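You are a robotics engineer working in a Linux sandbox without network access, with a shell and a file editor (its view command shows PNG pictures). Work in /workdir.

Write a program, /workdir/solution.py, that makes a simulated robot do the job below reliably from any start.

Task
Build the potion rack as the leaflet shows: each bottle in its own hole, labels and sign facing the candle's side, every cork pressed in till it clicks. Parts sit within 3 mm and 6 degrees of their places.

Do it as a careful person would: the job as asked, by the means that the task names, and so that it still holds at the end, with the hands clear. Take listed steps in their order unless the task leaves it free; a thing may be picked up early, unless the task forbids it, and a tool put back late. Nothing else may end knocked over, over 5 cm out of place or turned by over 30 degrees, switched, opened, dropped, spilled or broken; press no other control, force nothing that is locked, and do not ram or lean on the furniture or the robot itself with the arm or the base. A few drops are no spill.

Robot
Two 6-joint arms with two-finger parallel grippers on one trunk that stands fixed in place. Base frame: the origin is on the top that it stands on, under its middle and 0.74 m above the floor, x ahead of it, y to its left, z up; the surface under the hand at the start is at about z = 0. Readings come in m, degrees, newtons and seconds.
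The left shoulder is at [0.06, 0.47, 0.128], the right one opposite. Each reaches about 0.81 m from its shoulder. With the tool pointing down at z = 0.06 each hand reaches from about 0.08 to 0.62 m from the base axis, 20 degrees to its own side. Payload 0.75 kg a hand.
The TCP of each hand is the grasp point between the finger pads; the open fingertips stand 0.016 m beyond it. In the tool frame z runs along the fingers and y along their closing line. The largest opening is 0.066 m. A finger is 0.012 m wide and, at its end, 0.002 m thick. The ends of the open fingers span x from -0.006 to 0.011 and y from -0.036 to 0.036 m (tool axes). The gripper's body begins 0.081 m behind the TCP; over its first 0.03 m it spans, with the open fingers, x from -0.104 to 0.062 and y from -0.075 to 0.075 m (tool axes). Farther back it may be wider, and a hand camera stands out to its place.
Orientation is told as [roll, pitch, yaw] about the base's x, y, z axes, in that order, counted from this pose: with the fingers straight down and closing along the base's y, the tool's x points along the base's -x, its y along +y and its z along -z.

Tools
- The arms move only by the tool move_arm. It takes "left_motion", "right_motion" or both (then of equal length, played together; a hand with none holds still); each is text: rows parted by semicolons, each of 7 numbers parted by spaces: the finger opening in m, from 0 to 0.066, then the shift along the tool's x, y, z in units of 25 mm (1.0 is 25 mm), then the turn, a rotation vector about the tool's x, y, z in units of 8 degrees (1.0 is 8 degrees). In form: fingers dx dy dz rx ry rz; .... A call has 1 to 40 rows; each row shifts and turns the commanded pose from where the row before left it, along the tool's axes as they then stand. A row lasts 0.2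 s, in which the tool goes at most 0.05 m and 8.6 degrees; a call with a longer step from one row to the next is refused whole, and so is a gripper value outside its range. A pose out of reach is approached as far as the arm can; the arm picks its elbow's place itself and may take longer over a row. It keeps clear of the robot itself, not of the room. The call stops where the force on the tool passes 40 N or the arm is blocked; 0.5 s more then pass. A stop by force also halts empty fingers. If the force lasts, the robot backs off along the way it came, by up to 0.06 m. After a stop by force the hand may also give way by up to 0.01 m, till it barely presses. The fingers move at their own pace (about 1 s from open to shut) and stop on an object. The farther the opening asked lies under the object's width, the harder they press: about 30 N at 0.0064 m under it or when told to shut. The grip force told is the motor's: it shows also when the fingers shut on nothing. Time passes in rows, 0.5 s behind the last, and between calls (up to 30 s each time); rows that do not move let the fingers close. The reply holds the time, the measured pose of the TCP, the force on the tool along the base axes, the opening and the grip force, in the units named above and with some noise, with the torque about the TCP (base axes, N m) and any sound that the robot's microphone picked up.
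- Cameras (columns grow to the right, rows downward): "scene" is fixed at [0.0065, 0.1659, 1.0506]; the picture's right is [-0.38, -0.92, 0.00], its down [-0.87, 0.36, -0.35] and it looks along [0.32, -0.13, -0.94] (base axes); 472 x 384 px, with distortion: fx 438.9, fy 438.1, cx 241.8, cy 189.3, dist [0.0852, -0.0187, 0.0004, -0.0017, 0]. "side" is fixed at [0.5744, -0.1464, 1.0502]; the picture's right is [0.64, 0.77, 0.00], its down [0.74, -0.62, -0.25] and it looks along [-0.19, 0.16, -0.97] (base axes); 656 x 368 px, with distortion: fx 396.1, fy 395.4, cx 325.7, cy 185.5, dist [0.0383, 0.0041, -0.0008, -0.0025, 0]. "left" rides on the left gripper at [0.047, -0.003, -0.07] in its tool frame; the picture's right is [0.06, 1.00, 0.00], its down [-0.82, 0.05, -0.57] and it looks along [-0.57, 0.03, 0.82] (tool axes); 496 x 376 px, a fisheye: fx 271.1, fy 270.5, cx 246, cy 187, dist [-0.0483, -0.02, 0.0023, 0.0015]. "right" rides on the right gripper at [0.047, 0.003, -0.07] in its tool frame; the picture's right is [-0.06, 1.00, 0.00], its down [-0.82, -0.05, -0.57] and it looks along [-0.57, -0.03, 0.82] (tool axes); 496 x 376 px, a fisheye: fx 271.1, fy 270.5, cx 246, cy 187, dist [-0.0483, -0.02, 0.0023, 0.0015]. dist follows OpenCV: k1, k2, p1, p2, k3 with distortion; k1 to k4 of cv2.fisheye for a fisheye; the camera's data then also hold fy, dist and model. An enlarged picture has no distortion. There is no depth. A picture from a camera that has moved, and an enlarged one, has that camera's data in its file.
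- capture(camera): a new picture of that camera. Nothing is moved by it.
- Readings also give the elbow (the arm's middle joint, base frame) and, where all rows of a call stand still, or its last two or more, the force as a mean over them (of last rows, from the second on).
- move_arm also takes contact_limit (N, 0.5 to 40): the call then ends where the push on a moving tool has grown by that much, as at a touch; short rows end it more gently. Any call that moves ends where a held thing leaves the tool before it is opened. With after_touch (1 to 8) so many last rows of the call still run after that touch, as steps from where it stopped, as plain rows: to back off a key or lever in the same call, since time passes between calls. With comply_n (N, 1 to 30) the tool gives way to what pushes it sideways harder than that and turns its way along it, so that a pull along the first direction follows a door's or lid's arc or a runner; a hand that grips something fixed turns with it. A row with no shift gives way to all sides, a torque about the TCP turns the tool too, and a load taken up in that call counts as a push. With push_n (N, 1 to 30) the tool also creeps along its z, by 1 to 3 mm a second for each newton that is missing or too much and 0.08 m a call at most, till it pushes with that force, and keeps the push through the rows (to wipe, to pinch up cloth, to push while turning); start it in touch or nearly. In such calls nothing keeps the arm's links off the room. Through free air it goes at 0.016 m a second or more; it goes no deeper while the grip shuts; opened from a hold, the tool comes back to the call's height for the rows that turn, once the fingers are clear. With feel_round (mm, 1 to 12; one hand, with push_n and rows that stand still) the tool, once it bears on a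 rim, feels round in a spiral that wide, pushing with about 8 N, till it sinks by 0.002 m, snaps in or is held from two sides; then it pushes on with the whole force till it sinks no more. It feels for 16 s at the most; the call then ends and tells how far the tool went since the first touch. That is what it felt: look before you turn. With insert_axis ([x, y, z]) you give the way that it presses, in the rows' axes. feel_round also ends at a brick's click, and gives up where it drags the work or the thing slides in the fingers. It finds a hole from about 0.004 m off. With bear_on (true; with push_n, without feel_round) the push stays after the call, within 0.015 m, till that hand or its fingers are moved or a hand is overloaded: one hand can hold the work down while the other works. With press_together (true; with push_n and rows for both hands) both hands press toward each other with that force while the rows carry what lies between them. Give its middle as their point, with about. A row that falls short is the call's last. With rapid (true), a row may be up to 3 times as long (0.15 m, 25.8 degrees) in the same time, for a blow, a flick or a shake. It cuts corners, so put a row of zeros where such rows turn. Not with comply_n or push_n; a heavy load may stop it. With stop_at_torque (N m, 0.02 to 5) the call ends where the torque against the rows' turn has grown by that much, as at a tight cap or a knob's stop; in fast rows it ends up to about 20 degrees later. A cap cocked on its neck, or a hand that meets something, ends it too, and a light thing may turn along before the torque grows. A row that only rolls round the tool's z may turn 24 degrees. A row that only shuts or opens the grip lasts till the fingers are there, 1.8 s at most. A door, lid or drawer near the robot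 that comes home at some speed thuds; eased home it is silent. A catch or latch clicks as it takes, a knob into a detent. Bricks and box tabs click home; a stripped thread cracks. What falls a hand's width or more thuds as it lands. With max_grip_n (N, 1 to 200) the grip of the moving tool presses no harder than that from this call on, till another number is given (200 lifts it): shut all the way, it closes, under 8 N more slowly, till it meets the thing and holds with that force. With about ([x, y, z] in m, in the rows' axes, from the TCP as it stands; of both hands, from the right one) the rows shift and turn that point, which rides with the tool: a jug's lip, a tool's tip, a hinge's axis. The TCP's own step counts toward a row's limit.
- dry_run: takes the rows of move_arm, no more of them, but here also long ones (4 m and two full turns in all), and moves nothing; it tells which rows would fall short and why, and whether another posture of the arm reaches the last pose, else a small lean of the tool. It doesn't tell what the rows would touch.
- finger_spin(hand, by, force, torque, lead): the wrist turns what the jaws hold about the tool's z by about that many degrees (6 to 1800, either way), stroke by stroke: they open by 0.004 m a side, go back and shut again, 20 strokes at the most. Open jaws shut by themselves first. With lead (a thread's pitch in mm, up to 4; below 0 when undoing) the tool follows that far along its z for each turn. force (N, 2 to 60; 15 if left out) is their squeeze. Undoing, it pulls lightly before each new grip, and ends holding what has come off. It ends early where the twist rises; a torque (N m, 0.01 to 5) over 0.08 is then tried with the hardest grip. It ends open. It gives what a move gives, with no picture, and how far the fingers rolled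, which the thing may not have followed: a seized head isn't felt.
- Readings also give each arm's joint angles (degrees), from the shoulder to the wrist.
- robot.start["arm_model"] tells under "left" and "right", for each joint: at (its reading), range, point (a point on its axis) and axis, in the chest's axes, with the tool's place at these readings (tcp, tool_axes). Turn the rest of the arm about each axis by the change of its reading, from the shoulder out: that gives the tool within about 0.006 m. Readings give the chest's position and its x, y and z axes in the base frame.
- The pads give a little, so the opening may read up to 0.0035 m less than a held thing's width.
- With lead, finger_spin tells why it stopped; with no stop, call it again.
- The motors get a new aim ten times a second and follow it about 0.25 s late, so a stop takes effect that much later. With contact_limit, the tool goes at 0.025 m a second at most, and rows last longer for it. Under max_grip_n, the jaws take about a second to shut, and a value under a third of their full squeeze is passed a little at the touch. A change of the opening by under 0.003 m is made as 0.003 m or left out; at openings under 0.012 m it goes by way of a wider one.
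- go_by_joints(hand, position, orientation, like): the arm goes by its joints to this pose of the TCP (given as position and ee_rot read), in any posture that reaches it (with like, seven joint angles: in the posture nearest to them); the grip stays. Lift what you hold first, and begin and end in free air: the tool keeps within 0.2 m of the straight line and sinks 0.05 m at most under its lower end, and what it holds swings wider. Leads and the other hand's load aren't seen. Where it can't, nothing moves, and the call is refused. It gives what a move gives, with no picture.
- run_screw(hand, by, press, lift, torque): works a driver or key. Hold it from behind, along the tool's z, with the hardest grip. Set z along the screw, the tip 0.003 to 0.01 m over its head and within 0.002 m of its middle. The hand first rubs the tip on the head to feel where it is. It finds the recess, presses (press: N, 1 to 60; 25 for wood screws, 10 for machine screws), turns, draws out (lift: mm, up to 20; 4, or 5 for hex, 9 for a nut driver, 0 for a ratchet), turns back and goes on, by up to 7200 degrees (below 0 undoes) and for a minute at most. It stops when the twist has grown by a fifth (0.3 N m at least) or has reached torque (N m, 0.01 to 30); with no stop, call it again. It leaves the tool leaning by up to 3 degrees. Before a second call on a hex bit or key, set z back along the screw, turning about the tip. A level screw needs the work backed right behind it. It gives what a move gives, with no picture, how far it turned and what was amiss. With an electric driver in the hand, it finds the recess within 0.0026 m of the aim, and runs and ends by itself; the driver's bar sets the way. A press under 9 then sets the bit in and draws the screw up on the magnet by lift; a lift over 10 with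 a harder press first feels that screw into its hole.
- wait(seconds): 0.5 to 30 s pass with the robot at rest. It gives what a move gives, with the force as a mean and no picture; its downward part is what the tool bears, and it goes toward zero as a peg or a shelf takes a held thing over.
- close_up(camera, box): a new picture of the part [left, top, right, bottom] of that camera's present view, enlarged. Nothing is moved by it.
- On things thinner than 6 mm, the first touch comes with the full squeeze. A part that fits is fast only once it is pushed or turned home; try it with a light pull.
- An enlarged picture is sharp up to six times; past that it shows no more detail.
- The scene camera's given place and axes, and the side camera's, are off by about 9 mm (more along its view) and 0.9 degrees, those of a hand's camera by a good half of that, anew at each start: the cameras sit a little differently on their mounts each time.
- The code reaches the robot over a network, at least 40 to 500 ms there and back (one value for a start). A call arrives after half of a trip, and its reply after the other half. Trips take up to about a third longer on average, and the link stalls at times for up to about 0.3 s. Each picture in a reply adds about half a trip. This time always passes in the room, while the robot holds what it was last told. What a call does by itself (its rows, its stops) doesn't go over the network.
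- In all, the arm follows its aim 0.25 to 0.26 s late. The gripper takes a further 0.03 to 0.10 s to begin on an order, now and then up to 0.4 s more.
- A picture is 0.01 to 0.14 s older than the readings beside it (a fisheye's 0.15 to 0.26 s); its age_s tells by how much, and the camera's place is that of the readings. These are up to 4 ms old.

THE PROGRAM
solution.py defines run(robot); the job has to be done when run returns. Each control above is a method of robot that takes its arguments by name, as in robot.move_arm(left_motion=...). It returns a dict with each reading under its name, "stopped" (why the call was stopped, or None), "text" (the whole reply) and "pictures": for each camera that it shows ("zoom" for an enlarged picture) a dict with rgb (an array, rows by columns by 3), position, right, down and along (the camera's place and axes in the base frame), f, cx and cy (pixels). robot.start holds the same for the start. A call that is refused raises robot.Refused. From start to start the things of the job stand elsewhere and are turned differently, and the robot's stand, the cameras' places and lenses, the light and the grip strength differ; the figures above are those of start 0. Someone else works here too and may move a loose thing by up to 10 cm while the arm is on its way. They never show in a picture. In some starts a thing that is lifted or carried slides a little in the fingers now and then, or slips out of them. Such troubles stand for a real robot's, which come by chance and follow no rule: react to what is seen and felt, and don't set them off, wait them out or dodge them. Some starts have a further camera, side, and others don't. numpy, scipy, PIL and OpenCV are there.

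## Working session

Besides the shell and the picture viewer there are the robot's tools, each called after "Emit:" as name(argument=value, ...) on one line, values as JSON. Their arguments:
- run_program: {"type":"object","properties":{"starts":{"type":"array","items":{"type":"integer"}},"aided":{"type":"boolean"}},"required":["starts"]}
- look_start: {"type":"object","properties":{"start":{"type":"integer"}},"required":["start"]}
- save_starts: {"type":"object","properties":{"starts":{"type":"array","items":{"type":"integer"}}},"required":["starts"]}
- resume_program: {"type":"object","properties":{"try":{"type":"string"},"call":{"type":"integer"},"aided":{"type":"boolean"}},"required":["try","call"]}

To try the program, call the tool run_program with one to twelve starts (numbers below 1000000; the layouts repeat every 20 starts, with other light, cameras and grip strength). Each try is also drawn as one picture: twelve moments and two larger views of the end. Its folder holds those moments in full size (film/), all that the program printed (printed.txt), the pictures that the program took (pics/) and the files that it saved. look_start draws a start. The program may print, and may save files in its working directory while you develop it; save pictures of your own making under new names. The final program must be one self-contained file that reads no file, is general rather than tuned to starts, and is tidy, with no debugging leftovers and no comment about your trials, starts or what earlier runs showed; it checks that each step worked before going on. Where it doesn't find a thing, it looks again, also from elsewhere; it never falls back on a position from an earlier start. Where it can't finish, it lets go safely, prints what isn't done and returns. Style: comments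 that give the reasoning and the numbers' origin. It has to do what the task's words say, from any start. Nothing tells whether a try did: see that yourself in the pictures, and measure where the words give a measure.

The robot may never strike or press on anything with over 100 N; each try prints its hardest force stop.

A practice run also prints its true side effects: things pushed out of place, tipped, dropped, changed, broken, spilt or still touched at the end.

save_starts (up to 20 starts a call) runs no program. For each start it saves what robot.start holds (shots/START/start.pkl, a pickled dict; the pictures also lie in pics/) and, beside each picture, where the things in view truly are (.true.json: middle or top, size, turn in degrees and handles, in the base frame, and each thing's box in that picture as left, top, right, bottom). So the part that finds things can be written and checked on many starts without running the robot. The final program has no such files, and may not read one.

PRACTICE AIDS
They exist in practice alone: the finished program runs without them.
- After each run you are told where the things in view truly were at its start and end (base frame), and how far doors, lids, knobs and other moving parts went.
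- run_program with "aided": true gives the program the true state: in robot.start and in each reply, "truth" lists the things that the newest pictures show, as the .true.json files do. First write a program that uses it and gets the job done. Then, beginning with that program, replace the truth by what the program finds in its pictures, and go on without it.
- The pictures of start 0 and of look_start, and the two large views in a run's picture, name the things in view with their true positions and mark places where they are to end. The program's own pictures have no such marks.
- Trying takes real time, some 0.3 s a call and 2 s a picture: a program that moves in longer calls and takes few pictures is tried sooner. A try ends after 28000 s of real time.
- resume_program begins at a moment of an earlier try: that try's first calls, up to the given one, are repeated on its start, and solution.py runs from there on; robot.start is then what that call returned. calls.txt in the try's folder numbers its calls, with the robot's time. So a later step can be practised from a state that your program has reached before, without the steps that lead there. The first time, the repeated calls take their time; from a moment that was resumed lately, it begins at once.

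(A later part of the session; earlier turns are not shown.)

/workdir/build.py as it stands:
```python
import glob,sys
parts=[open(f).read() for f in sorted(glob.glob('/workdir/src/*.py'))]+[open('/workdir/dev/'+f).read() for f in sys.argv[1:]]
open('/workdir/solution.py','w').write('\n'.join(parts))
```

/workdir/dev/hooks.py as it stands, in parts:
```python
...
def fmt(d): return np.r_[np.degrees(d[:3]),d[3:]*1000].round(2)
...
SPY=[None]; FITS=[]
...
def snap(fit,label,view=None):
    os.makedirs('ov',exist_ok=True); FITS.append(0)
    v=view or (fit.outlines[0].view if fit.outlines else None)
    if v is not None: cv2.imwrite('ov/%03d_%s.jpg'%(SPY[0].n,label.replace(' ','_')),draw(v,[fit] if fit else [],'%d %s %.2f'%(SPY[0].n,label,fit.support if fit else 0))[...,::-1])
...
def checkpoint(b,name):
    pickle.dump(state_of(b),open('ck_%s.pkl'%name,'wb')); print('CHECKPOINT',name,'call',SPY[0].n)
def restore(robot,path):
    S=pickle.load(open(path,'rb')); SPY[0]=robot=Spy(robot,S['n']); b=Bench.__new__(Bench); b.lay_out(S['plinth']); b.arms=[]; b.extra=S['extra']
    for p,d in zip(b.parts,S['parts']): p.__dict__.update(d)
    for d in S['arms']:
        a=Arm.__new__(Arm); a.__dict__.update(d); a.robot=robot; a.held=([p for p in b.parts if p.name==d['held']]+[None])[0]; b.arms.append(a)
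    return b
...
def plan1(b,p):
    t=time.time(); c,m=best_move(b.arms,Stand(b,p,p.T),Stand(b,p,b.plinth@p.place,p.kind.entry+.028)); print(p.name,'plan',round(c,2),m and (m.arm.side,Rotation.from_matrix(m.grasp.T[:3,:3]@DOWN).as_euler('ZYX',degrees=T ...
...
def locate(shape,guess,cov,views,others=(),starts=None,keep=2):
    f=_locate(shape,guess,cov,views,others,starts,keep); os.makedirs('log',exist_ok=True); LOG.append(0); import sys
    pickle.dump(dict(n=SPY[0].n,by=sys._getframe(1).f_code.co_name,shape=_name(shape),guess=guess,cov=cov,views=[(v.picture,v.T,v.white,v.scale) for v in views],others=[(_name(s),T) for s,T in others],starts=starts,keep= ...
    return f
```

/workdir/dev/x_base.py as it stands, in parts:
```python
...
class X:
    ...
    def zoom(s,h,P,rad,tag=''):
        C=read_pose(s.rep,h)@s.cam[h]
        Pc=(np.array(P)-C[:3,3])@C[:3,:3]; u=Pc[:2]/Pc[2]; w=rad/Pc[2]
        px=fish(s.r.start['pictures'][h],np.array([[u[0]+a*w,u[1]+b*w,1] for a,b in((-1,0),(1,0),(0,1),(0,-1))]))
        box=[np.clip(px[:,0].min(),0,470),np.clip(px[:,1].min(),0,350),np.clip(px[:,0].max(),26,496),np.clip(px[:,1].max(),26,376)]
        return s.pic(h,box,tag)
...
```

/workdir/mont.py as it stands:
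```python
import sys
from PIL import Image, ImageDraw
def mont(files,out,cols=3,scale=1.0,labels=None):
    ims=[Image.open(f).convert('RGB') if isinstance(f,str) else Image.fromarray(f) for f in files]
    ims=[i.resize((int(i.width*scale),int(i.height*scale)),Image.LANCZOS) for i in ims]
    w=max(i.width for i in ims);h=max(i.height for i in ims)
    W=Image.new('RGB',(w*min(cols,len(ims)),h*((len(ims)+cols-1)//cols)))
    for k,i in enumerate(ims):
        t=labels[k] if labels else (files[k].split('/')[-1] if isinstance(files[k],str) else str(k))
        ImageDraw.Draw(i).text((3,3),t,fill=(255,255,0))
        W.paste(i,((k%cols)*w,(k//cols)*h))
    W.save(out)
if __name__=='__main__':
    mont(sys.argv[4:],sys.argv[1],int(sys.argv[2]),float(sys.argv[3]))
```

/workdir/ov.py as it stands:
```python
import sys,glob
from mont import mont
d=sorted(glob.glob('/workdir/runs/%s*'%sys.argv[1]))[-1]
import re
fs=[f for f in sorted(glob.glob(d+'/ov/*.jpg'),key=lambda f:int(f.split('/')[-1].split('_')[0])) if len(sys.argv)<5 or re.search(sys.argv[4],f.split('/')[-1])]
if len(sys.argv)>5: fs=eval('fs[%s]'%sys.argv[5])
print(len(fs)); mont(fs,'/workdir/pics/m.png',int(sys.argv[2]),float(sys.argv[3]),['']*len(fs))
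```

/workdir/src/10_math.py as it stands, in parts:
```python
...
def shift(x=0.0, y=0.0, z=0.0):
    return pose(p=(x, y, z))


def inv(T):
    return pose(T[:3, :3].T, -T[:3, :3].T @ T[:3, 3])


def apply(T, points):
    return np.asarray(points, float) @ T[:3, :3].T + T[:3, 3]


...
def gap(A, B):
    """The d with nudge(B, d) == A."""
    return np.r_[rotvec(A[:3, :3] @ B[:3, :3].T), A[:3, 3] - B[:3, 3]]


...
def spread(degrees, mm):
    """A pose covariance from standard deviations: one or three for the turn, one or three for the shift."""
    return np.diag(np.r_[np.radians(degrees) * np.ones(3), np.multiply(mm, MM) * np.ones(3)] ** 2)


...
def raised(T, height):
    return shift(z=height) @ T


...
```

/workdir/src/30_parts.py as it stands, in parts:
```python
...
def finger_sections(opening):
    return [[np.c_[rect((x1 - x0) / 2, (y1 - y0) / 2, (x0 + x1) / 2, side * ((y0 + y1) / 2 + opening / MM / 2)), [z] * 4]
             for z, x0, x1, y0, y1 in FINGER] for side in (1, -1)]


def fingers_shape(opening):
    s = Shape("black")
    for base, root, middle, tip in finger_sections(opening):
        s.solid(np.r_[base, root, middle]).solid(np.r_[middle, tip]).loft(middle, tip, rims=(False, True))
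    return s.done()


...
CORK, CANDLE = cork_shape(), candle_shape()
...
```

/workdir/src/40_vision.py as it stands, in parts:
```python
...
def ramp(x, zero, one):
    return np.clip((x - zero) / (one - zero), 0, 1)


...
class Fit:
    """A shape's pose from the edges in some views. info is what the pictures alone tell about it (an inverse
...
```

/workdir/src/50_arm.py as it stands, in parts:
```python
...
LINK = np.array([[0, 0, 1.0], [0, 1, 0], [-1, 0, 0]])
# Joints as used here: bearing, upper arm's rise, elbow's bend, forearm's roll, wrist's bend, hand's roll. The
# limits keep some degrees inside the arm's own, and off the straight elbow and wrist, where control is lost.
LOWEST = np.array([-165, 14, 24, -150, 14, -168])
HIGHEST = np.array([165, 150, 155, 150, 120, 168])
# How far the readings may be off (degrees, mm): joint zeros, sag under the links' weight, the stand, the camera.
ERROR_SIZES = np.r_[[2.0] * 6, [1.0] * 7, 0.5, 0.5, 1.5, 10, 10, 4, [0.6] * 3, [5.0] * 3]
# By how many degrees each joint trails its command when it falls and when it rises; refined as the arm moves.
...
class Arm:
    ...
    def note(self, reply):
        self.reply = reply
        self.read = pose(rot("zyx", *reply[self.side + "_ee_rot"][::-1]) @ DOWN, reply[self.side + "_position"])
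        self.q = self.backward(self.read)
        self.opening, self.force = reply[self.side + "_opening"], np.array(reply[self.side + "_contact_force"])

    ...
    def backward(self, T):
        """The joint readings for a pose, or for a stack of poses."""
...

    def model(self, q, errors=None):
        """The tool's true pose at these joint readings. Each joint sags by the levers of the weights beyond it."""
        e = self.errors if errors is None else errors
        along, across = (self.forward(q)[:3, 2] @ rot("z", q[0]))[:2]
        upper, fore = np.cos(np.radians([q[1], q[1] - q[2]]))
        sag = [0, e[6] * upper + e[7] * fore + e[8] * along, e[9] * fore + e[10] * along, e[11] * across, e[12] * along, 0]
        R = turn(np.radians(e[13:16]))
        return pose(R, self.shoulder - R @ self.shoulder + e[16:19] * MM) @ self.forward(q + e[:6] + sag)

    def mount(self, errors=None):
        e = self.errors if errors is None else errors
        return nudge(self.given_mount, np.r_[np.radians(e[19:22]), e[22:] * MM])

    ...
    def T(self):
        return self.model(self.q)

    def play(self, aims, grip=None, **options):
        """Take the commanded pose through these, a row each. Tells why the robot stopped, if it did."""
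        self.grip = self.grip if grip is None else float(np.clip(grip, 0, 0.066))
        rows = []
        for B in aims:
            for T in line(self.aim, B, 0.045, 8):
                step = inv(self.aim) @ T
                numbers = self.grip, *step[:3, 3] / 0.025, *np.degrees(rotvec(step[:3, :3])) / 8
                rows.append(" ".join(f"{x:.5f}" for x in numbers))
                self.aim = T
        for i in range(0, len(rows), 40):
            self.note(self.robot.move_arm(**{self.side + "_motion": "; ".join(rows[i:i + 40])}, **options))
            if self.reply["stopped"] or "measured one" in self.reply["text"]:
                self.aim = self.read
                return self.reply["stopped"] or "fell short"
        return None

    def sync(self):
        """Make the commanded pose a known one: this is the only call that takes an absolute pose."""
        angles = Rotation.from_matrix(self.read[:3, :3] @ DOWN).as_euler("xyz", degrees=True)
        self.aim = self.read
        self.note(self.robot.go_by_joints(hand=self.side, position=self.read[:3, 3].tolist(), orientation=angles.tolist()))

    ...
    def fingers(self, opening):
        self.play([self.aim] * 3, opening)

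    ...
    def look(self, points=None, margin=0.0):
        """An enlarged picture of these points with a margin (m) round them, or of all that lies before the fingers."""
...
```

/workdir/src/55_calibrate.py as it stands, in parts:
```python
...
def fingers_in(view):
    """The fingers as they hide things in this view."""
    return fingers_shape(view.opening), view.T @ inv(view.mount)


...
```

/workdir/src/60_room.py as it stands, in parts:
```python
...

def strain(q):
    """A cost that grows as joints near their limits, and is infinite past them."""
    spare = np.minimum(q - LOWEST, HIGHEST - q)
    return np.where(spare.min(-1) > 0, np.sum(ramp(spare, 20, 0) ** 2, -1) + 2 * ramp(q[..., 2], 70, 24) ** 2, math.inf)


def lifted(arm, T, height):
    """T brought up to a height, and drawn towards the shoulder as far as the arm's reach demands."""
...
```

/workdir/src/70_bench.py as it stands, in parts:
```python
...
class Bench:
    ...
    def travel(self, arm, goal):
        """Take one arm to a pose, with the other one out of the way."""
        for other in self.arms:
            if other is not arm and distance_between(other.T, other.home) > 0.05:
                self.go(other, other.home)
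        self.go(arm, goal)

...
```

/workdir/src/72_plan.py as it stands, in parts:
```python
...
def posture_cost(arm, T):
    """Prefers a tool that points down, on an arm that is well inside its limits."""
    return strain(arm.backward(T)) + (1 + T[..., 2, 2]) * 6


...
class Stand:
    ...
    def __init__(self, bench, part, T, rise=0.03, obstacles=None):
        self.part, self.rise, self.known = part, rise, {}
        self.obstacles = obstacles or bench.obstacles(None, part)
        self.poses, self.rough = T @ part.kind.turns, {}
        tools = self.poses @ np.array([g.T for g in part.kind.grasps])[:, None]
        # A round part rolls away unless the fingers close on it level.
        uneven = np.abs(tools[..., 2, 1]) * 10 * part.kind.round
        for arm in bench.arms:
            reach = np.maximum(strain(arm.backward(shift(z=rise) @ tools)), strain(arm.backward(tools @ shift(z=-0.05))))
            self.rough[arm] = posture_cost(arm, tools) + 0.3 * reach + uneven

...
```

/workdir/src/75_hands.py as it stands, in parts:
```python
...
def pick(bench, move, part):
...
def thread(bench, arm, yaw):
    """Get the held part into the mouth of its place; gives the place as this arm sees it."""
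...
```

```bash
cd /workdir && python - <<'EOF'
import re
def sub(f,a,b,n=1):
    s=open(f).read(); assert a in s,(f,a); open(f,'w').write(s.replace(a,b) if n==0 else s.replace(a,b,n))
sub('src/50_arm.py','''# Joints as used here: bearing, upper arm's rise, elbow's bend, forearm's roll, wrist's bend, hand's roll. The
# limits keep some degrees inside the arm's own, and off the straight elbow and wrist, where control is lost.
LOWEST = np.array([-165, 14, 24, -150, 14, -168])
HIGHEST = np.array([165, 150, 155, 150, 120, 168])
''','''# Joints as used here: bearing, upper arm's rise, elbow's bend, forearm's roll, wrist's bend, hand's roll. The
# limits are the left arm's. They keep some degrees inside the arm's own, off the trunk (which the arm meets at a
# bearing of -77), and off the straight elbow and wrist, where control is lost.
LOWEST = np.array([-74, 14, 24, -150, 14, -168])
HIGHEST = np.array([120, 150, 155, 150, 120, 168])
''')
sub('src/50_arm.py','''    def model(self, q, errors=None):''','''    def strain(self, T):
        """A cost that grows as joints near their limits, and is infinite past them."""
        q = self.backward(T) * (self.sign, 1, 1, 1, 1, 1)
        spare = np.minimum(q - LOWEST, HIGHEST - q) / (6, 20, 20, 20, 20, 20)
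        return np.where(spare.min(-1) > 0, np.sum(ramp(spare, 1, 0) ** 2, -1) + 2 * ramp(q[..., 2], 70, 24) ** 2, math.inf)

    def model(self, q, errors=None):''')
sub('src/50_arm.py','''            if self.reply["stopped"] or "measured one" in self.reply["text"]:
                self.aim = self.read
                return self.reply["stopped"] or "fell short"
''','''            if self.reply["stopped"]:
                self.aim = self.read
                return self.reply["stopped"]
            if "out of reach" in self.reply["text"] or "measured one" in self.reply["text"]:
                self.sync()
                return "out of reach"
''')
sub('src/60_room.py','''def strain(q):
    """A cost that grows as joints near their limits, and is infinite past them."""
    spare = np.minimum(q - LOWEST, HIGHEST - q)
    return np.where(spare.min(-1) > 0, np.sum(ramp(spare, 20, 0) ** 2, -1) + 2 * ramp(q[..., 2], 70, 24) ** 2, math.inf)


''','')
sub('src/60_room.py','strain(arm.backward(T))','arm.strain(T)')
sub('src/72_plan.py','strain(arm.backward(T))','arm.strain(T)')
sub('src/72_plan.py','np.maximum(strain(arm.backward(shift(z=rise) @ tools)), strain(arm.backward(tools @ shift(z=-0.05))))','np.maximum(arm.strain(shift(z=rise) @ tools), arm.strain(tools @ shift(z=-0.05)))')
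EOF
cat > dev/e6.py <<'EOF'
def run(robot):
    b=restore(robot,'/workdir/runs/023_start0/ck_bottles.pkl')
    ck=b.parts[7:11]; ck[0].T,ck[2].T=ck[2].T,ck[0].T
    for p in ck: print(p.T[:3,3])
    for p in b.parts[7:8]:
        m=plan1(b,p); pick(b,m,p); checkpoint(b,'cork1')
        arm=m.arm; yaw=inv(b.plinth@p.place)@m.end.T
        b.travel(arm, raised(m.end.T, p.kind.entry + 0.028) @ inv(arm.hold))
        checkpoint(b,'cork1h'); pickle.dump((yaw,m.end.opening,m.grasp.T),open('mv.pkl','wb'))
        try: goal=thread(b,arm,yaw)
        except Failure as e: print(e); return
        checkpoint(b,'cork1in')
EOF
python build.py hooks.py e6.py
```

```text
(no output)
```

Emit:
resume_program(try="023_start0", call=393, aided=true)

```text
start 0: the program crashed; ended at 572 s after 22 calls; force stops 1, the hardest at 44 N; side effects: none; picture: runs/029_start0/film.png
truly, at the start (base frame, m): rack end middle [0.46, 0.275, 0.069], turned -90.0 degrees; rack end middle [0.46, -0.305, 0.069], turned -90.0 degrees; holed shelf middle [0.237, -0.015, 0.018], turned -90.0 degrees; potion bottle middle [0.574, 0.299, 0.033], turned -45.0 degrees; potion bottle middle [0.211, -0.394, 0.033], turned -139.0 degrees; potion bottle middle [0.264, 0.26, 0.041], turned 153.0 degrees; potion bottle middle [0.486, -0.163, 0.041], turned -86.0 degrees; potions sign middle [0.47, -0.015, 0.027], turned -90.0 degrees; resin candle middle [0.563, -0.291, 0.03], turned 22.0 degrees; cork stopper middle [0.171, -0.088, 0.01], turned 13.0 degrees; cork stopper middle [0.219, -0.275, 0.018], turned 14.0 degrees; cork stopper middle [0.374, 0.2, 0.018], turned 121.0 degrees; cork stopper middle [0.305, -0.228, 0.018], turned 58.0 degrees; potion rack plinth middle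 [0.335, -0.015, 0.015], turned -90.0 degrees; potion project board middle [0.355, -0.015, 0.008], turned -90.0 degrees; potion leaflet middle [0.616, -0.015, 0.133], turned -90.0 degrees
truly, at the end (base frame, m): rack end middle [0.347, 0.084, 0.074], turned -90.0 degrees; rack end middle [0.347, -0.11, 0.074], turned -90.0 degrees; holed shelf middle [0.347, -0.014, 0.041], turned -90.0 degrees; potion bottle middle [0.347, 0.055, 0.054], turned -90.0 degrees; potion bottle middle [0.346, 0.009, 0.054], turned -90.0 degrees; potion bottle middle [0.347, -0.037, 0.054], turned -90.0 degrees; potion bottle middle [0.347, -0.083, 0.054], turned -89.0 degrees; potions sign middle [0.47, -0.015, 0.027], turned -90.0 degrees; resin candle middle [0.563, -0.291, 0.03], turned 22.0 degrees; cork stopper middle [0.171, -0.088, 0.01], turned 13.0 degrees; cork stopper middle [0.219, -0.275, 0.018], turned 14.0 degrees; cork stopper middle [0.373, 0.201, 0.018], turned 122.0 degrees; cork stopper middle [0.305, -0.228, 0.018], turned 58.0 degrees; potion project board middle [0.355, -0.015, 0.008], turned -90.0 degrees; potion rack plinth middle [0.335, -0.015, 0.015], turned -90.0 degrees; cotton napkin middle [0.354, -0.488, 0.023], its own corners [[0.36, -0.498, 0.001], [0.314, -0.585, 0.001], [0.379, -0.514, 0.001], [0.401, -0.366, 0.001]], 21% lying open
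[0.374 0.2   0.008]
[ 0.219 -0.275  0.008]
[ 0.171 -0.088  0.   ]
[ 0.305 -0.228  0.008]
cork of the green bottle plan 0.2 ('left', array([ 0., 10.,  0.]), 0.035, 0.035) 0.02
   pre cork of the green bottle 0.99 [-0.07 -0.49  0.   -6.63 -5.22 -3.81]
   at grasp [ 0.12  0.02 -0.03  0.14  0.19  2.78] 15 [-0.49 -1.37 -1.24  0.6  -0.56  2.2 ]
   [415] STOP stopped in row 1 (left hand): the force on the tool passed its limit at 44 N (the readings are from after the stop); the commanded pose is now the mea
Traceback (most recent call last):
  File "solution.py", line 1323, in run
    m=plan1(b,p); pick(b,m,p); checkpoint(b,'cork1')
                  ~~~~^^^^^^^
  File "solution.py", line 1170, in pick
    raise Failure("the fingers missed the " + part.name)
<run_path>.Failure: the fingers missed the cork of the green bottle
```

```bash
cd /workdir && cat runs/029*/printed.txt | cut -c1-260; python ov.py 029 4 0.5 '' 0:12
```

```text
[0.374 0.2   0.008]
[ 0.219 -0.275  0.008]
[ 0.171 -0.088  0.   ]
[ 0.305 -0.228  0.008]
cork of the green bottle plan 0.2 ('left', array([ 0., 10.,  0.]), 0.035, 0.035) 0.02
   pre cork of the green bottle 0.99 [-0.07 -0.49  0.   -6.63 -5.22 -3.81]
   at grasp [ 0.12  0.02 -0.03  0.14  0.19  2.78] 15 [-0.49 -1.37 -1.24  0.6  -0.56  2.2 ]
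   [415] STOP stopped in row 1 (left hand): the force on the tool passed its limit at 44 N (the readings are from after the stop); the commanded pose is now the mea
Traceback (most recent call last):
  File "solution.py", line 1323, in run
    m=plan1(b,p); pick(b,m,p); checkpoint(b,'cork1')
                  ~~~~^^^^^^^
  File "solution.py", line 1170, in pick
    raise Failure("the fingers missed the " + part.name)
<run_path>.Failure: the fingers missed the cork of the green bottle
1
```

View /workdir/pics/m.png

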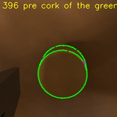

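```bash
cd /workdir && ls runs/029*/film runs/029*/pics; tail -25 runs/029*/calls.txt | cut -c1-150; python mont.py pics/m.png 2 1.0 $(ls runs/029*/film/*.png | tail -2)
```

```text
runs/029_start0/film:
00_542s.png
01_542s.png
02_542s.png
03_571s.png
04_571s.png
05_571s.png
06_571s.png
07_571s.png
08_571s.png
09_572s.png
10_572s.png
11_572s.png

runs/029_start0/pics:
441_zoom.json
441_zoom.png
444_zoom.json
444_zoom.png
391 540.1 s move_arm
392 542.3 s move_arm
393 542.4 s close_up
394 548.2 s move_arm
395 554.6 s move_arm
396 554.8 s close_up
397 556.1 s move_arm
398 557.7 s move_arm
399 558.5 s move_arm
400 559.3 s move_arm
401 560.2 s move_arm
402 561.0 s move_arm
403 561.8 s move_arm
404 562.7 s move_arm
405 563.5 s move_arm
406 564.4 s move_arm
407 565.2 s move_arm
408 566.0 s move_arm
409 567.0 s move_arm
410 567.8 s move_arm
411 568.6 s move_arm
412 569.5 s move_arm
413 570.3 s move_arm
414 571.1 s move_arm
415 572.0 s move_arm
```

View /workdir/pics/m.png

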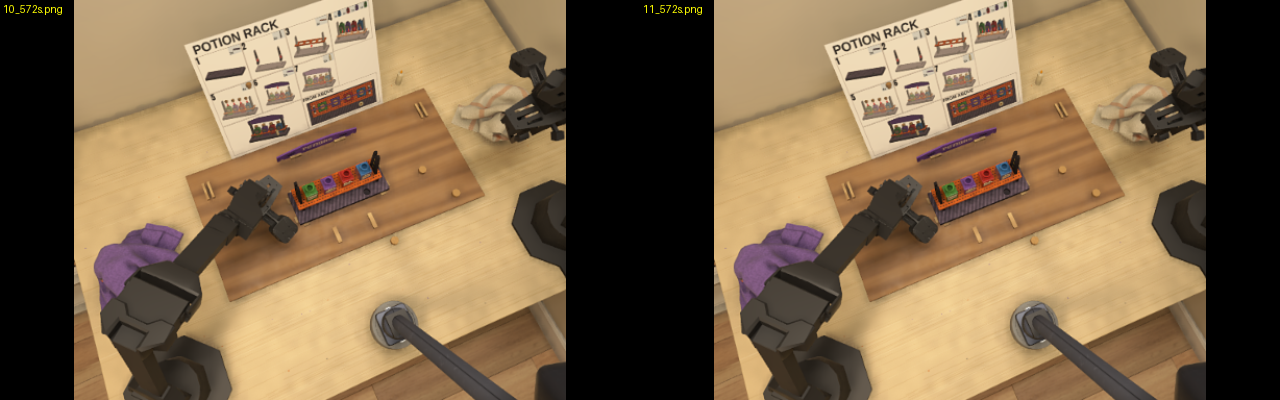

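```bash
cd /workdir && cat > dev/e8.py <<'EOF'
def run(robot):
    b=restore(robot,'/workdir/runs/023_start0/ck_bottles.pkl'); a=b.arms[1]; a.note(robot.start)
    print(robot.start['text'][:900]); print(a.errors.round(2)); print(a.T, a.mount(), a.given_mount)
    r=robot.capture(camera='left'); cv2.imwrite('c.png',r['pictures']['left']['rgb'][...,::-1])
    T=shift(.374-.0066,.2-.0052,.008-.0038)
    v=a.look(apply(T,CORK.points),.02); f=locate(CORK,T,spread(1,5),[v],[fingers_in(v)]); snap(f,'cork'); print(f.support,fmt(gap(f.T,T)),fmt(np.sqrt(np.diag(f.cov))), apply(inv(a.T),f.T[:3,3]))
    print(apply(a.T,np.array(finger_sections(a.opening))[:,3].reshape(-1,3)/1000))
    f=locate(fingers_shape(a.opening),a.T,spread(1,2),[v]); snap(f,'fing'); print(f.support,fmt(gap(f.T,a.T)),fmt(np.sqrt(np.diag(f.cov))))
EOF
python build.py hooks.py e8.py
```

```text
(no output)
```

Emit:
resume_program(try="029_start0", call=400, aided=true)

```text
start 0: the program ran to its end; ended at 560 s after 2 calls; force stops 0; side effects: po board is still touched; picture: runs/030_start0/film.png
truly, at the start (base frame, m): rack end middle [0.46, 0.275, 0.069], turned -90.0 degrees; rack end middle [0.46, -0.305, 0.069], turned -90.0 degrees; holed shelf middle [0.237, -0.015, 0.018], turned -90.0 degrees; potion bottle middle [0.574, 0.299, 0.033], turned -45.0 degrees; potion bottle middle [0.211, -0.394, 0.033], turned -139.0 degrees; potion bottle middle [0.264, 0.26, 0.041], turned 153.0 degrees; potion bottle middle [0.486, -0.163, 0.041], turned -86.0 degrees; potions sign middle [0.47, -0.015, 0.027], turned -90.0 degrees; resin candle middle [0.563, -0.291, 0.03], turned 22.0 degrees; cork stopper middle [0.171, -0.088, 0.01], turned 13.0 degrees; cork stopper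 middle [0.219, -0.275, 0.018], turned 14.0 degrees; cork stopper middle [0.374, 0.2, 0.018], turned 121.0 degrees; cork stopper middle [0.305, -0.228, 0.018], turned 58.0 degrees; potion rack plinth middle [0.335, -0.015, 0.015], turned -90.0 degrees; potion project board middle [0.355, -0.015, 0.008], turned -90.0 degrees; potion leaflet middle [0.616, -0.015, 0.133], turned -90.0 degrees
truly, at the end (base frame, m): rack end middle [0.347, 0.084, 0.074], turned -90.0 degrees; rack end middle [0.347, -0.11, 0.074], turned -90.0 degrees; holed shelf middle [0.347, -0.014, 0.041], turned -90.0 degrees; potion bottle middle [0.347, 0.055, 0.054], turned -90.0 degrees; potion bottle middle [0.347, 0.009, 0.054], turned -90.0 degrees; potion bottle middle [0.347, -0.037, 0.054], turned -90.0 degrees; potion bottle middle [0.347, -0.083, 0.054], turned -89.0 degrees; potions sign middle [0.47, -0.015, 0.027], turned -90.0 degrees; resin candle middle [0.563, -0.291, 0.03], turned 22.0 degrees; cork stopper middle [0.171, -0.088, 0.01], turned 13.0 degrees; cork stopper middle [0.219, -0.275, 0.018], turned 14.0 degrees; cork stopper middle [0.374, 0.2, 0.018], turned 121.0 degrees; cork stopper middle [0.305, -0.228, 0.018], turned 58.0 degrees; potion project board middle [0.355, -0.015, 0.008], turned -90.0 degrees; potion rack plinth middle [0.335, -0.015, 0.015], turned -90.0 degrees; cotton napkin middle [0.354, -0.488, 0.023], its own corners [[0.36, -0.498, 0.001], [0.314, -0.585, 0.001], [0.379, -0.514, 0.001], [0.401, -0.366, 0.001]], 21% lying open
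clock: 559.3
left_position: [0.3698, 0.1912, 0.0251]
left_ee_rot: [0.3, 11.8, -148.2]
left_contact_force: [-1.4, -0.3, 12.9]
left_wrist_torque: [0.13, 0.18, 0.02]
left_opening: 0.0347
left_gripper_force: 0.0
left_joint angles: [47.5, 20.0, 0.0, 104.4, -14.3, 54.0, -92.5]
left_elbow: [0.167, 0.3529, 0.3901]
right_position: [0.2344, -0.3601, 0.2432]
right_ee_rot: [1.5, -2.2, -0.8]
right_contact_force: [2.5, 2.8, 0.3]
right_wrist_torque: [0.07, -0.03, 0.03]
right_opening: 0.0459
right_gripper_force: 0.0
right_joint angles: [32.1, -30.7, 0.0, 115.6, 0.1, 92.4, 32.8]
right_elbow: [-0.0257, -0.5241, 0.4159]
left joints allow a turn about the tool's z of: [80.0, -260.0]
chest position: [-0.0, -0.0001, 0.1283]
chest axes: [[1.0, 0.0, 0.0001], [0.0, 1.0, 0.0001], [-0.0001, -0.0001, 1.0]]
[ 0.82  1.21  1.44 -1.05 -0.11  2.8  -1.83  0.19  0.18  0.26  1.95 -1.24 -0.3  -1.73 -1.13  0.42 -2.39 -8.87 -1.49 -0.24  0.52  1.15 -2.68  3.78  2.37]
[[ 0.842  0.514  0.165  0.366]
 [ 0.508 -0.858  0.081  0.191]
 [ 0.183  0.015 -0.983  0.032]
 [ 0.     0.     0.     1.   ]] [[ 0.038 -0.823 -0.567  0.046]
 [ 0.999  0.028  0.026  0.001]
 [-0.005 -0.568  0.823 -0.067]
 [ 0.     0.     0.     1.   ]] [[ 0.058 -0.817 -0.574  0.049]
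 [ 0.998  0.047  0.034 -0.003]
 [-0.001 -0.575  0.818 -0.07 ]
 [ 0.     0.     0.     1.   ]]
0.9224137931034483 [-0.15 -0.32  0.02 -0.11 -0.52 -0.47] [0.47 0.49 0.94 0.13 0.12 0.25] [ 0.    -0.002  0.029]
[[0.373 0.176 0.016]
 [0.381 0.181 0.018]
 [0.382 0.179 0.018]
 [0.374 0.174 0.016]
 [0.354 0.207 0.015]
 [0.363 0.212 0.017]
 [0.363 0.21  0.017]
 [0.355 0.205 0.015]]
0.8769230769230769 [-0.78 -0.83  1.13 -0.18  0.59  0.85] [0.4  0.42 0.27 0.06 0.09 0.29]
```

```bash
cd /workdir && cat runs/030*/printed.txt | cut -c1-260; python mont.py pics/m.png 3 1.0 runs/030*/c.png runs/030*/ov/*
```

```text
clock: 559.3
left_position: [0.3698, 0.1912, 0.0251]
left_ee_rot: [0.3, 11.8, -148.2]
left_contact_force: [-1.4, -0.3, 12.9]
left_wrist_torque: [0.13, 0.18, 0.02]
left_opening: 0.0347
left_gripper_force: 0.0
left_joint angles: [47.5, 20.0, 0.0, 104.4, -14.3, 54.0, -92.5]
left_elbow: [0.167, 0.3529, 0.3901]
right_position: [0.2344, -0.3601, 0.2432]
right_ee_rot: [1.5, -2.2, -0.8]
right_contact_force: [2.5, 2.8, 0.3]
right_wrist_torque: [0.07, -0.03, 0.03]
right_opening: 0.0459
right_gripper_force: 0.0
right_joint angles: [32.1, -30.7, 0.0, 115.6, 0.1, 92.4, 32.8]
right_elbow: [-0.0257, -0.5241, 0.4159]
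left joints allow a turn about the tool's z of: [80.0, -260.0]
chest position: [-0.0, -0.0001, 0.1283]
chest axes: [[1.0, 0.0, 0.0001], [0.0, 1.0, 0.0001], [-0.0001, -0.0001, 1.0]]
[ 0.82  1.21  1.44 -1.05 -0.11  2.8  -1.83  0.19  0.18  0.26  1.95 -1.24 -0.3  -1.73 -1.13  0.42 -2.39 -8.87 -1.49 -0.24  0.52  1.15 -2.68  3.78  2.37]
[[ 0.842  0.514  0.165  0.366]
 [ 0.508 -0.858  0.081  0.191]
 [ 0.183  0.015 -0.983  0.032]
 [ 0.     0.     0.     1.   ]] [[ 0.038 -0.823 -0.567  0.046]
 [ 0.999  0.028  0.026  0.001]
 [-0.005 -0.568  0.823 -0.067]
 [ 0.     0.     0.     1.   ]] [[ 0.058 -0.817 -0.574  0.049]
 [ 0.998  0.047  0.034 -0.003]
 [-0.001 -0.575  0.818 -0.07 ]
 [ 0.     0.     0.     1.   ]]
0.9224137931034483 [-0.15 -0.32  0.02 -0.11 -0.52 -0.47] [0.47 0.49 0.94 0.13 0.12 0.25] [ 0.    -0.002  0.029]
[[0.373 0.176 0.016]
 [0.381 0.181 0.018]
 [0.382 0.179 0.018]
 [0.374 0.174 0.016]
 [0.354 0.207 0.015]
 [0.363 0.212 0.017]
 [0.363 0.21  0.017]
 [0.355 0.205 0.015]]
0.8769230769230769 [-0.78 -0.83  1.13 -0.18  0.59  0.85] [0.4  0.42 0.27 0.06 0.09 0.29]
```

View /workdir/pics/m.png

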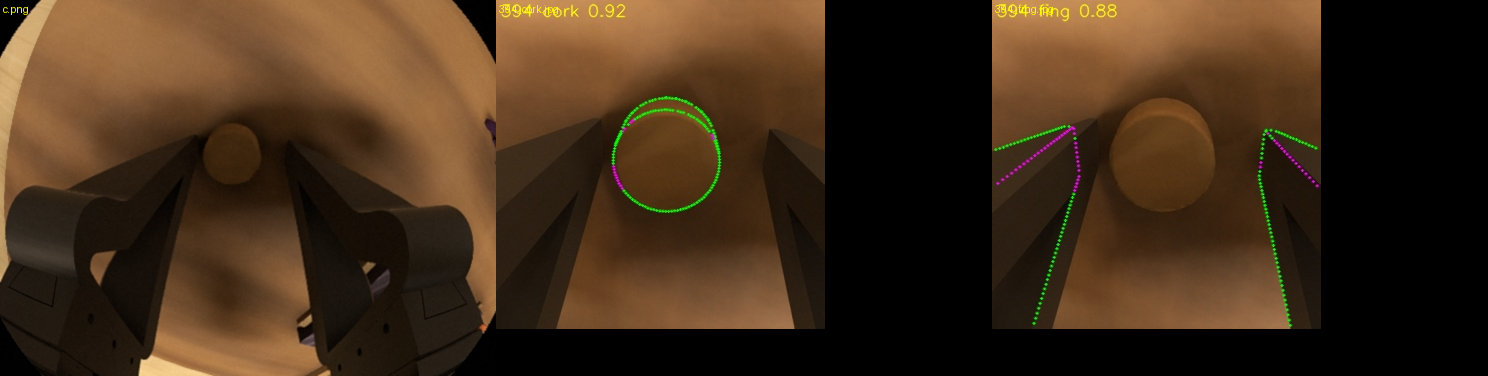

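```bash
cd /workdir && cat > dev/e8.py <<'EOF'
def run(robot):
    b=restore(robot,'/workdir/runs/023_start0/ck_bottles.pkl'); a=b.arms[1]; a.note(robot.start); a.sync()
    for a in b.arms[::-1]:
      for o in (.035,.066,.015,0):
        a.fingers(o); a.fingers(o)
        v=a.look(apply(a.T,[[0,0,0.0]]),0.045)
        f=Fit(fingers_shape(a.opening),a.T,spread(.01,.01),[v]); snap(f,'f0'); SPY[0].n+=1
        f=locate(fingers_shape(a.opening),a.T,spread(1,4),[v]);  print(a.opening,f.support,fmt(gap(inv(a.T)@f.T,np.eye(4))),fmt(np.sqrt(np.diag(f.cov))))
EOF
python build.py hooks.py e8.py
```

```text
(no output)
```

Emit:
resume_program(try="029_start0", call=396, aided=true)

```text
start 0: the program ran to its end; ended at 580 s after 25 calls; force stops 0; side effects: none; picture: runs/031_start0/film.png
truly, at the start (base frame, m): rack end middle [0.46, 0.275, 0.069], turned -90.0 degrees; rack end middle [0.46, -0.305, 0.069], turned -90.0 degrees; holed shelf middle [0.237, -0.015, 0.018], turned -90.0 degrees; potion bottle middle [0.574, 0.299, 0.033], turned -45.0 degrees; potion bottle middle [0.211, -0.394, 0.033], turned -139.0 degrees; potion bottle middle [0.264, 0.26, 0.041], turned 153.0 degrees; potion bottle middle [0.486, -0.163, 0.041], turned -86.0 degrees; potions sign middle [0.47, -0.015, 0.027], turned -90.0 degrees; resin candle middle [0.563, -0.291, 0.03], turned 22.0 degrees; cork stopper middle [0.171, -0.088, 0.01], turned 13.0 degrees; cork stopper middle [0.219, -0.275, 0.018], turned 14.0 degrees; cork stopper middle [0.374, 0.2, 0.018], turned 121.0 degrees; cork stopper middle [0.305, -0.228, 0.018], turned 58.0 degrees; potion rack plinth middle [0.335, -0.015, 0.015], turned -90.0 degrees; potion project board middle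 [0.355, -0.015, 0.008], turned -90.0 degrees; potion leaflet middle [0.616, -0.015, 0.133], turned -90.0 degrees
truly, at the end (base frame, m): rack end middle [0.347, 0.084, 0.074], turned -90.0 degrees; rack end middle [0.347, -0.11, 0.074], turned -90.0 degrees; holed shelf middle [0.347, -0.014, 0.041], turned -90.0 degrees; potion bottle middle [0.347, 0.055, 0.054], turned -90.0 degrees; potion bottle middle [0.347, 0.009, 0.054], turned -90.0 degrees; potion bottle middle [0.347, -0.037, 0.054], turned -90.0 degrees; potion bottle middle [0.347, -0.083, 0.054], turned -89.0 degrees; potions sign middle [0.47, -0.015, 0.027], turned -90.0 degrees; resin candle middle [0.563, -0.291, 0.03], turned 22.0 degrees; cork stopper middle [0.171, -0.088, 0.01], turned 13.0 degrees; cork stopper middle [0.219, -0.275, 0.018], turned 14.0 degrees; cork stopper middle [0.374, 0.2, 0.018], turned 121.0 degrees; cork stopper middle [0.305, -0.228, 0.018], turned 58.0 degrees; potion project board middle [0.355, -0.015, 0.008], turned -90.0 degrees; potion rack plinth middle [0.335, -0.015, 0.015], turned -90.0 degrees; cotton napkin middle [0.354, -0.488, 0.023], its own corners [[0.36, -0.498, 0.001], [0.314, -0.585, 0.001], [0.379, -0.514, 0.001], [0.401, -0.366, 0.001]], 21% lying open
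0.035 0.8969072164948454 [-0.94  0.74 -1.03  0.34 -0.52 -1.16] [0.27 0.23 0.18 0.05 0.07 0.27]
0.066 1.0 [-0.05  0.68  1.58 -4.05  1.75 10.85] [0.23 0.24 0.12 0.06 0.08 0.16]
0.0155 0.8773584905660378 [-1.07  0.5  -1.81  2.28  0.13 -5.41] [0.31 0.26 0.38 0.1  0.1  0.57]
0.0 0.7688172043010753 [-0.74  0.85 -0.53 -1.92  1.46  4.43] [0.27 0.22 0.34 0.68 0.41 3.2 ]
0.035 1.0 [-0.23  0.05 -0.18  0.39 -0.11 -0.29] [0.2  0.18 0.19 0.08 0.06 0.21]
0.066 0.993006993006993 [-0.23  0.08 -0.13  0.5  -0.14 -0.51] [0.21 0.26 0.16 0.05 0.09 0.14]
0.0155 1.0 [-0.12  0.08 -0.11  0.02 -0.08  0.49] [0.22 0.17 0.31 0.24 0.06 0.57]
0.0 0.8473684210526315 [ 0.89  0.13  2.39 -1.66 -0.06  2.66] [0.22 0.19 0.36 1.18 0.08 2.5 ]
```

```bash
cd /workdir && python ov.py 031 4 0.7
```

```text
8
```

View /workdir/pics/m.png

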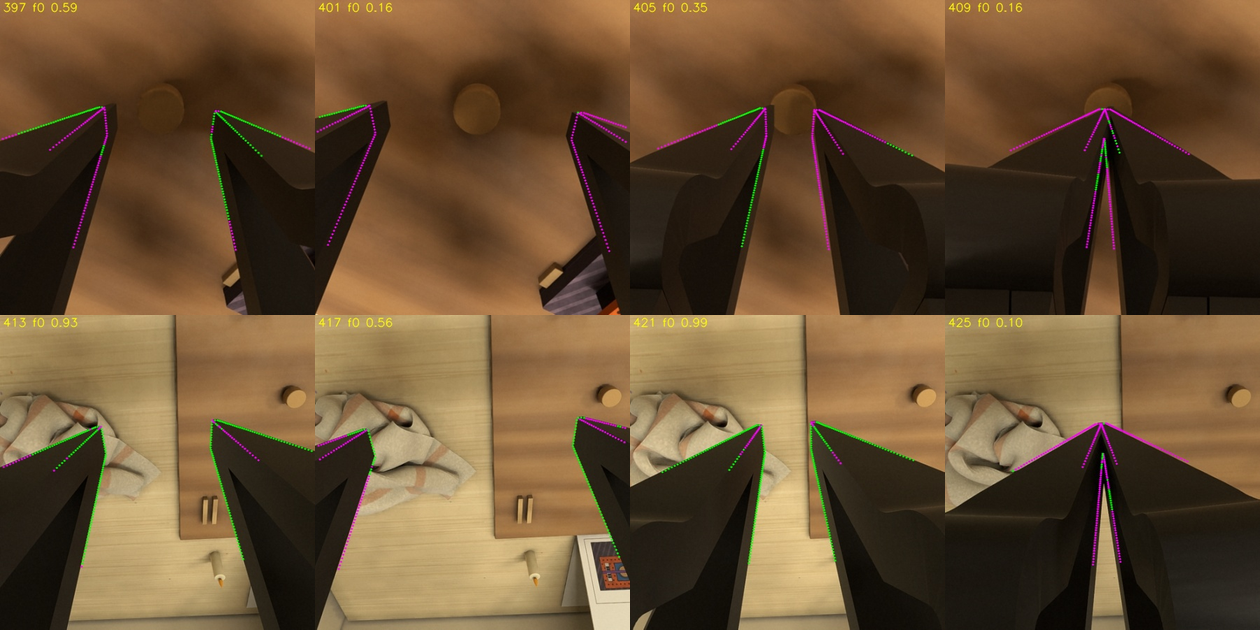

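```bash
cd /workdir && python - <<'EOF'
from PIL import Image; import glob,json,collections
print(collections.Counter(Image.open(f).size for f in glob.glob('runs/018*/pics/*zoom.png')+glob.glob('runs/023*/pics/*zoom.png')[:20]).most_common(12))
f=sorted(glob.glob('runs/018*/pics/*zoom.json'))[2]; print(open(f).read()[:700])
for s in range(20):
    d=json.load(open(glob.glob(f'shots/{s}/pics/*scene.json')[0])); l=json.load(open(glob.glob(f'shots/{s}/pics/*left.json')[0]))
    print(s,[round(x,2) for x in d['position']],round(d['f']),Image.open(glob.glob(f'shots/{s}/pics/*scene.png')[0]).size,'| hand',round(l['f']),Image.open(glob.glob(f'shots/{s}/pics/*left.png')[0]).size,l.get('model'))
EOF
python mont.py pics/m.png 5 0.55 $(for s in 1 2 3 4 5 6 8 12 16 19; do ls shots/$s/pics/*scene.png; done)
```

```text
[((496, 496), 48)]
{"position": [0.2557, -0.2075, 0.2692], "right": [0.0641, 0.8504, 0.5221], "down": [0.8007, -0.3562, 0.4818], "along": [0.5957, 0.3872, -0.7038], "f": 232.5, "cx": 244.0, "cy": 376.7, "age_s": 0.232}
0 [0.01, 0.17, 1.05] 439 (472, 384) | hand 271 (496, 376) fisheye
1 [-0.27, 0.46, 0.77] 377 (472, 384) | hand 271 (496, 376) fisheye
2 [-0.11, 0.44, 0.9] 404 (472, 384) | hand 271 (496, 376) fisheye
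3 [0.41, 0.61, 0.79] 357 (472, 384) | hand 271 (496, 376) fisheye
4 [-0.33, 0.8, 0.85] 511 (472, 384) | hand 271 (496, 376) fisheye
5 [0.09, 0.48, 0.91] 511 (472, 384) | hand 271 (496, 376) fisheye
6 [0.45, 0.6, 0.78] 429 (472, 384) | hand 271 (496, 376) fisheye
7 [0.5, -0.51, 0.89] 405 (472, 384) | hand 271 (496, 376) fisheye
8 [0.07, -0.11, 1.03] 399 (472, 384) | hand 271 (496, 376) fisheye
9 [-0.61, 1.51, 1.52] 511 (472, 384) | hand 271 (496, 376) fisheye
10 [-0.14, 0.41, 0.69] 460 (472, 384) | hand 271 (496, 376) fisheye
11 [0.35, 1.05, 0.76] 511 (472, 384) | hand 271 (496, 376) fisheye
12 [-0.18, -0.5, 0.88] 395 (472, 384) | hand 271 (496, 376) fisheye
13 [0.39, 0.67, 0.75] 461 (472, 384) | hand 271 (496, 376) fisheye
14 [0.52, -0.52, 0.86] 396 (472, 384) | hand 271 (496, 376) fisheye
15 [0.42, 0.8, 0.7] 475 (472, 384) | hand 271 (496, 376) fisheye
16 [-0.31, 0.68, 1.05] 511 (472, 384) | hand 271 (496, 376) fisheye
17 [0.36, 0.82, 1.08] 511 (472, 384) | hand 271 (496, 376) fisheye
18 [0.14, 0.75, 0.62] 431 (472, 384) | hand 271 (496, 376) fisheye
19 [-0.04, -0.15, 1.04] 415 (472, 384) | hand 271 (496, 376) fisheye
```

View /workdir/pics/m.png

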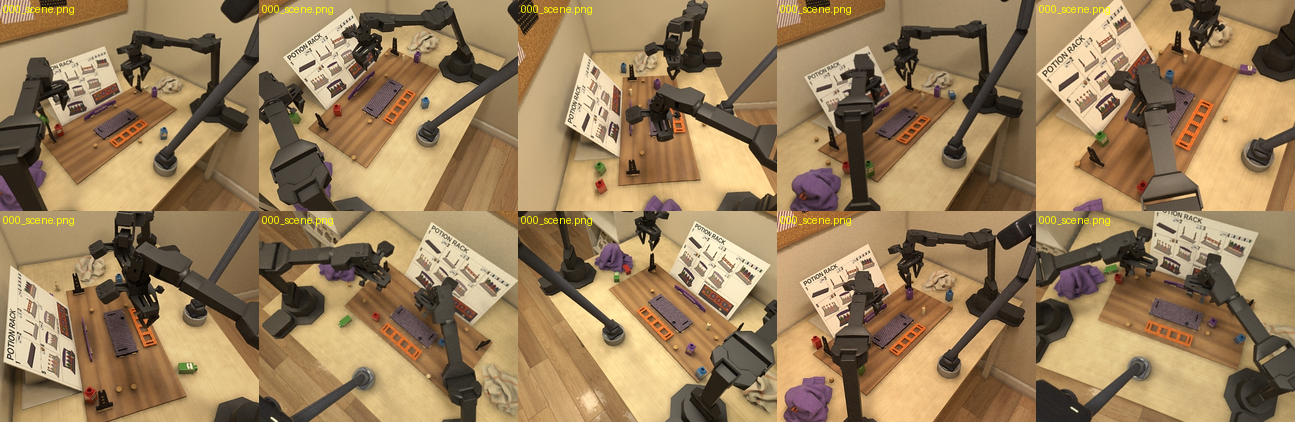

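```bash
cd /workdir && cat dev/col.py | head -50; cat dev/e2.py; python mont.py pics/m.png 6 0.42 $(ls runs/018*/pics/*zoom.png | head -16)
```

```text
from lib import *
from collections import defaultdict
S=defaultdict(list); W=[]
def lc(c): c=np.asarray(c,float)+4; return np.array([np.log(c[...,0]/c[...,1]),np.log(c[...,2]/c[...,1]),np.log(c.mean(-1))]).T
def fishp(c,P):
    L=apply(inv(campose(c)),P)
    K=np.array([[c['f'],0,c['cx']],[0,c['fy'],c['cy']],[0,0,1.]])
    if c['model']=='fisheye': return cv2.fisheye.projectPoints(L[None],np.zeros(3),np.zeros(3),K,np.array(c['dist']))[0][0]
    return cv2.projectPoints(L,np.zeros(3),np.zeros(3),K,np.array(c['dist']))[0][:,0]
for s in range(20):
    d=pickle.load(open(f'shots/{s}/start.pkl','rb'))
    for cam,c in d['pictures'].items():
        th=json.load(open(f'shots/{s}/pics/000_{cam}.true.json'))['things']; im=c['rgb']
        P=[t for t in th if 'plinth' in t['name']]
        if not P: continue
        P=np.array(P[0]['centre']); g=np.stack(np.meshgrid(np.linspace(-.13,.17,30),np.linspace(-.31,.31,60),[-0.007]),-1).reshape(-1,3)+P
        px=np.rint(fishp(c,g)).astype(int); ok=(px>=0).all(1)&(px<im.shape[1::-1]).all(1); col=im[px[ok,1],px[ok,0]]
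        l=lc(col); k=(l[:,0]>0.15)&(l[:,0]<0.65)&(l[:,1]<-0.2)&(l[:,2]>3.8); ref=np.median(col[k],0); W.append(np.r_[lc(ref),cam in('left','right')])
        n=im/ref*np.array([150,100,60.])
        for t in th:
            if 'box' not in t: continue
            x0,y0,x1,y1=t['box']; w,h=x1-x0,y1-y0
            if x0<0 or y0<0 or x1>im.shape[1] or y1>im.shape[0] or min(w,h)<8: continue
            r=n[y0+h//4:y1-h//4+1,x0+w//4:x1-w//4+1].reshape(-1,3)
            if t['name'] in('potion bottle','cork stopper','resin candle'):
                m=lc(np.median(r,0)); nm=t['name']
                if 'bottle' in nm: nm='red' if m[0]>0.8 else 'blue' if m[0]<-0.1 and m[1]>0 else 'green' if m[0]<-0.1 else 'purple' if m[1]>0.15 else 'other'
                S[nm].append(lc(r[::max(1,len(r)//20)]))
            elif cam in('left','right') or 1: S[t['name']].append(lc(r[::max(1,len(r)//60)]))
W=np.array(W); print('board ref u,v,logL: pct',np.percentile(W[W[:,3]==1,:3],[0,10,50,90,100],axis=0).T, np.percentile(W[W[:,3]==0,:3],[0,10,50,90,100],axis=0).T)
im=np.full((900,1100,3),255,'u1')
cols={'red':(255,0,0),'blue':(0,0,255),'green':(0,160,0),'purple':(200,0,255),'cork stopper':(140,70,0),'resin candle':(200,200,0),'holed shelf':(255,150,0),'potion rack plinth':(90,90,90),'potions sign':(255,120,200),'rack end':(0,0,0)}
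for k,c in cols.items():
    for p in np.concatenate(S[k])[::2 if ' ' not in k else 3]: cv2.circle(im,(int(450+p[0]*300),int(400-p[1]*300)),1,c,-1)
for u in np.arange(-1.5,2.1,.5):
    cv2.line(im,(int(450+u*300),0),(int(450+u*300),900),(200,200,200)); cv2.putText(im,'%.1f'%u,(int(450+u*300),12),0,.4,(0,0,0))
    cv2.line(im,(0,int(400-u*300)),(1100,int(400-u*300)),(200,200,200)); cv2.putText(im,'%.1f'%u,(0,int(400-u*300)),0,.4,(0,0,0))
mont([im],'pics/m.png',1,0.85)
import pickle
def fmt(d): return np.r_[np.degrees(d[:3]),d[3:]*1000].round(2)
def run(robot):
    L,R=Arm(robot,'left'),Arm(robot,'right'); out={'start':robot.start,'views':[]}
    tr=robot.start['truth']; c=[t for t in tr if 'plinth' in t['name']][0]['centre']; P=shift(c[0],c[1],.021)
    FIX=Shape().add(PLINTH).add(SHELF,SHELF_AT).add(BOARD,BOARD_AT).done()
    O=Obstacles(furniture(P)+[(END,P@END_AT[1]),(END,P@END_AT[-1]),(SIGN,P@SIGN_AT)]+[(BOTTLES['red'],shift(*t['centre'][:2],.008)) for t in tr if 'bottle' in t['name'] or 'candle' in t['name']])
    def go(a,T):
        r=a.follow(route(a,T,O))
        if r: print('STOP',r)
    def keep(a,tag,v): out['views'].append((a.side,tag,v.T,v.opening,v.picture,v.mount)); return v
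    for a in (L,R): a.sync(); go(a,a.home)
    try:
      for a in (R,L):
        s=a.sign; C=Calibration(a); a.fingers(.03); f=C.sight(a.look(apply(a.T,[[0,0,0.0]]),0.04),fingers_shape(a.opening),np.eye(4),True); a.fingers(.066)
        for yaw,t,roll,d in((0,20,-10,.26),(0,0,-30,.28),(-60,40,0,.3),(-90,20,0,.28),(80,-5,0,.28)):
            go(a,a.eye_on(apply(P,(-.035,s*.06,0)),rot('zyx',s*yaw,-t,s*roll)@DOWN,d,8)); f=C.sight(a.look(),FIX,P); print(f.support,fmt(gap(f.T,P)))
        def view(tag,p,rad,d,n=3):
            opts=[]
            for yaw in range(0,360,30):
                for t in (20,35,50):
                    T=a.eye_on(p,rot('zy',yaw,-t)@DOWN,d+rad,15)
                    if strain(a.backward(T))<1 and O.hand(T,.066)>.015: opts.append((yaw,t,T))
            for k in np.linspace(0,len(opts)-1,n).astype(int):
                try: go(a,opts[k][2]); keep(a,tag,a.look([p],rad))
                except Failure as e: print(e)
        for t in tr:
            p=np.array(t['centre'])
            if p[1]*s>0.05:
                if 'bottle' in t['name'] and p[0]<.3: view('bottle %.3f %.3f %.3f %d'%(*p,t['yaw']),p,.04,.14)
                if 'candle' in t['name']: view('candle %.3f %.3f %.3f'%tuple(p),p,.035,.14)
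        view('end%d'%s,apply(P@END_AT[s],(0,0,.06)),.07,.16,4)
        view('sign',apply(P@SIGN_AT,(0,s*.06,.02)),.06,.14,2)
        go(a,a.home)
    finally: pickle.dump(out,open('log.pkl','wb'))
```

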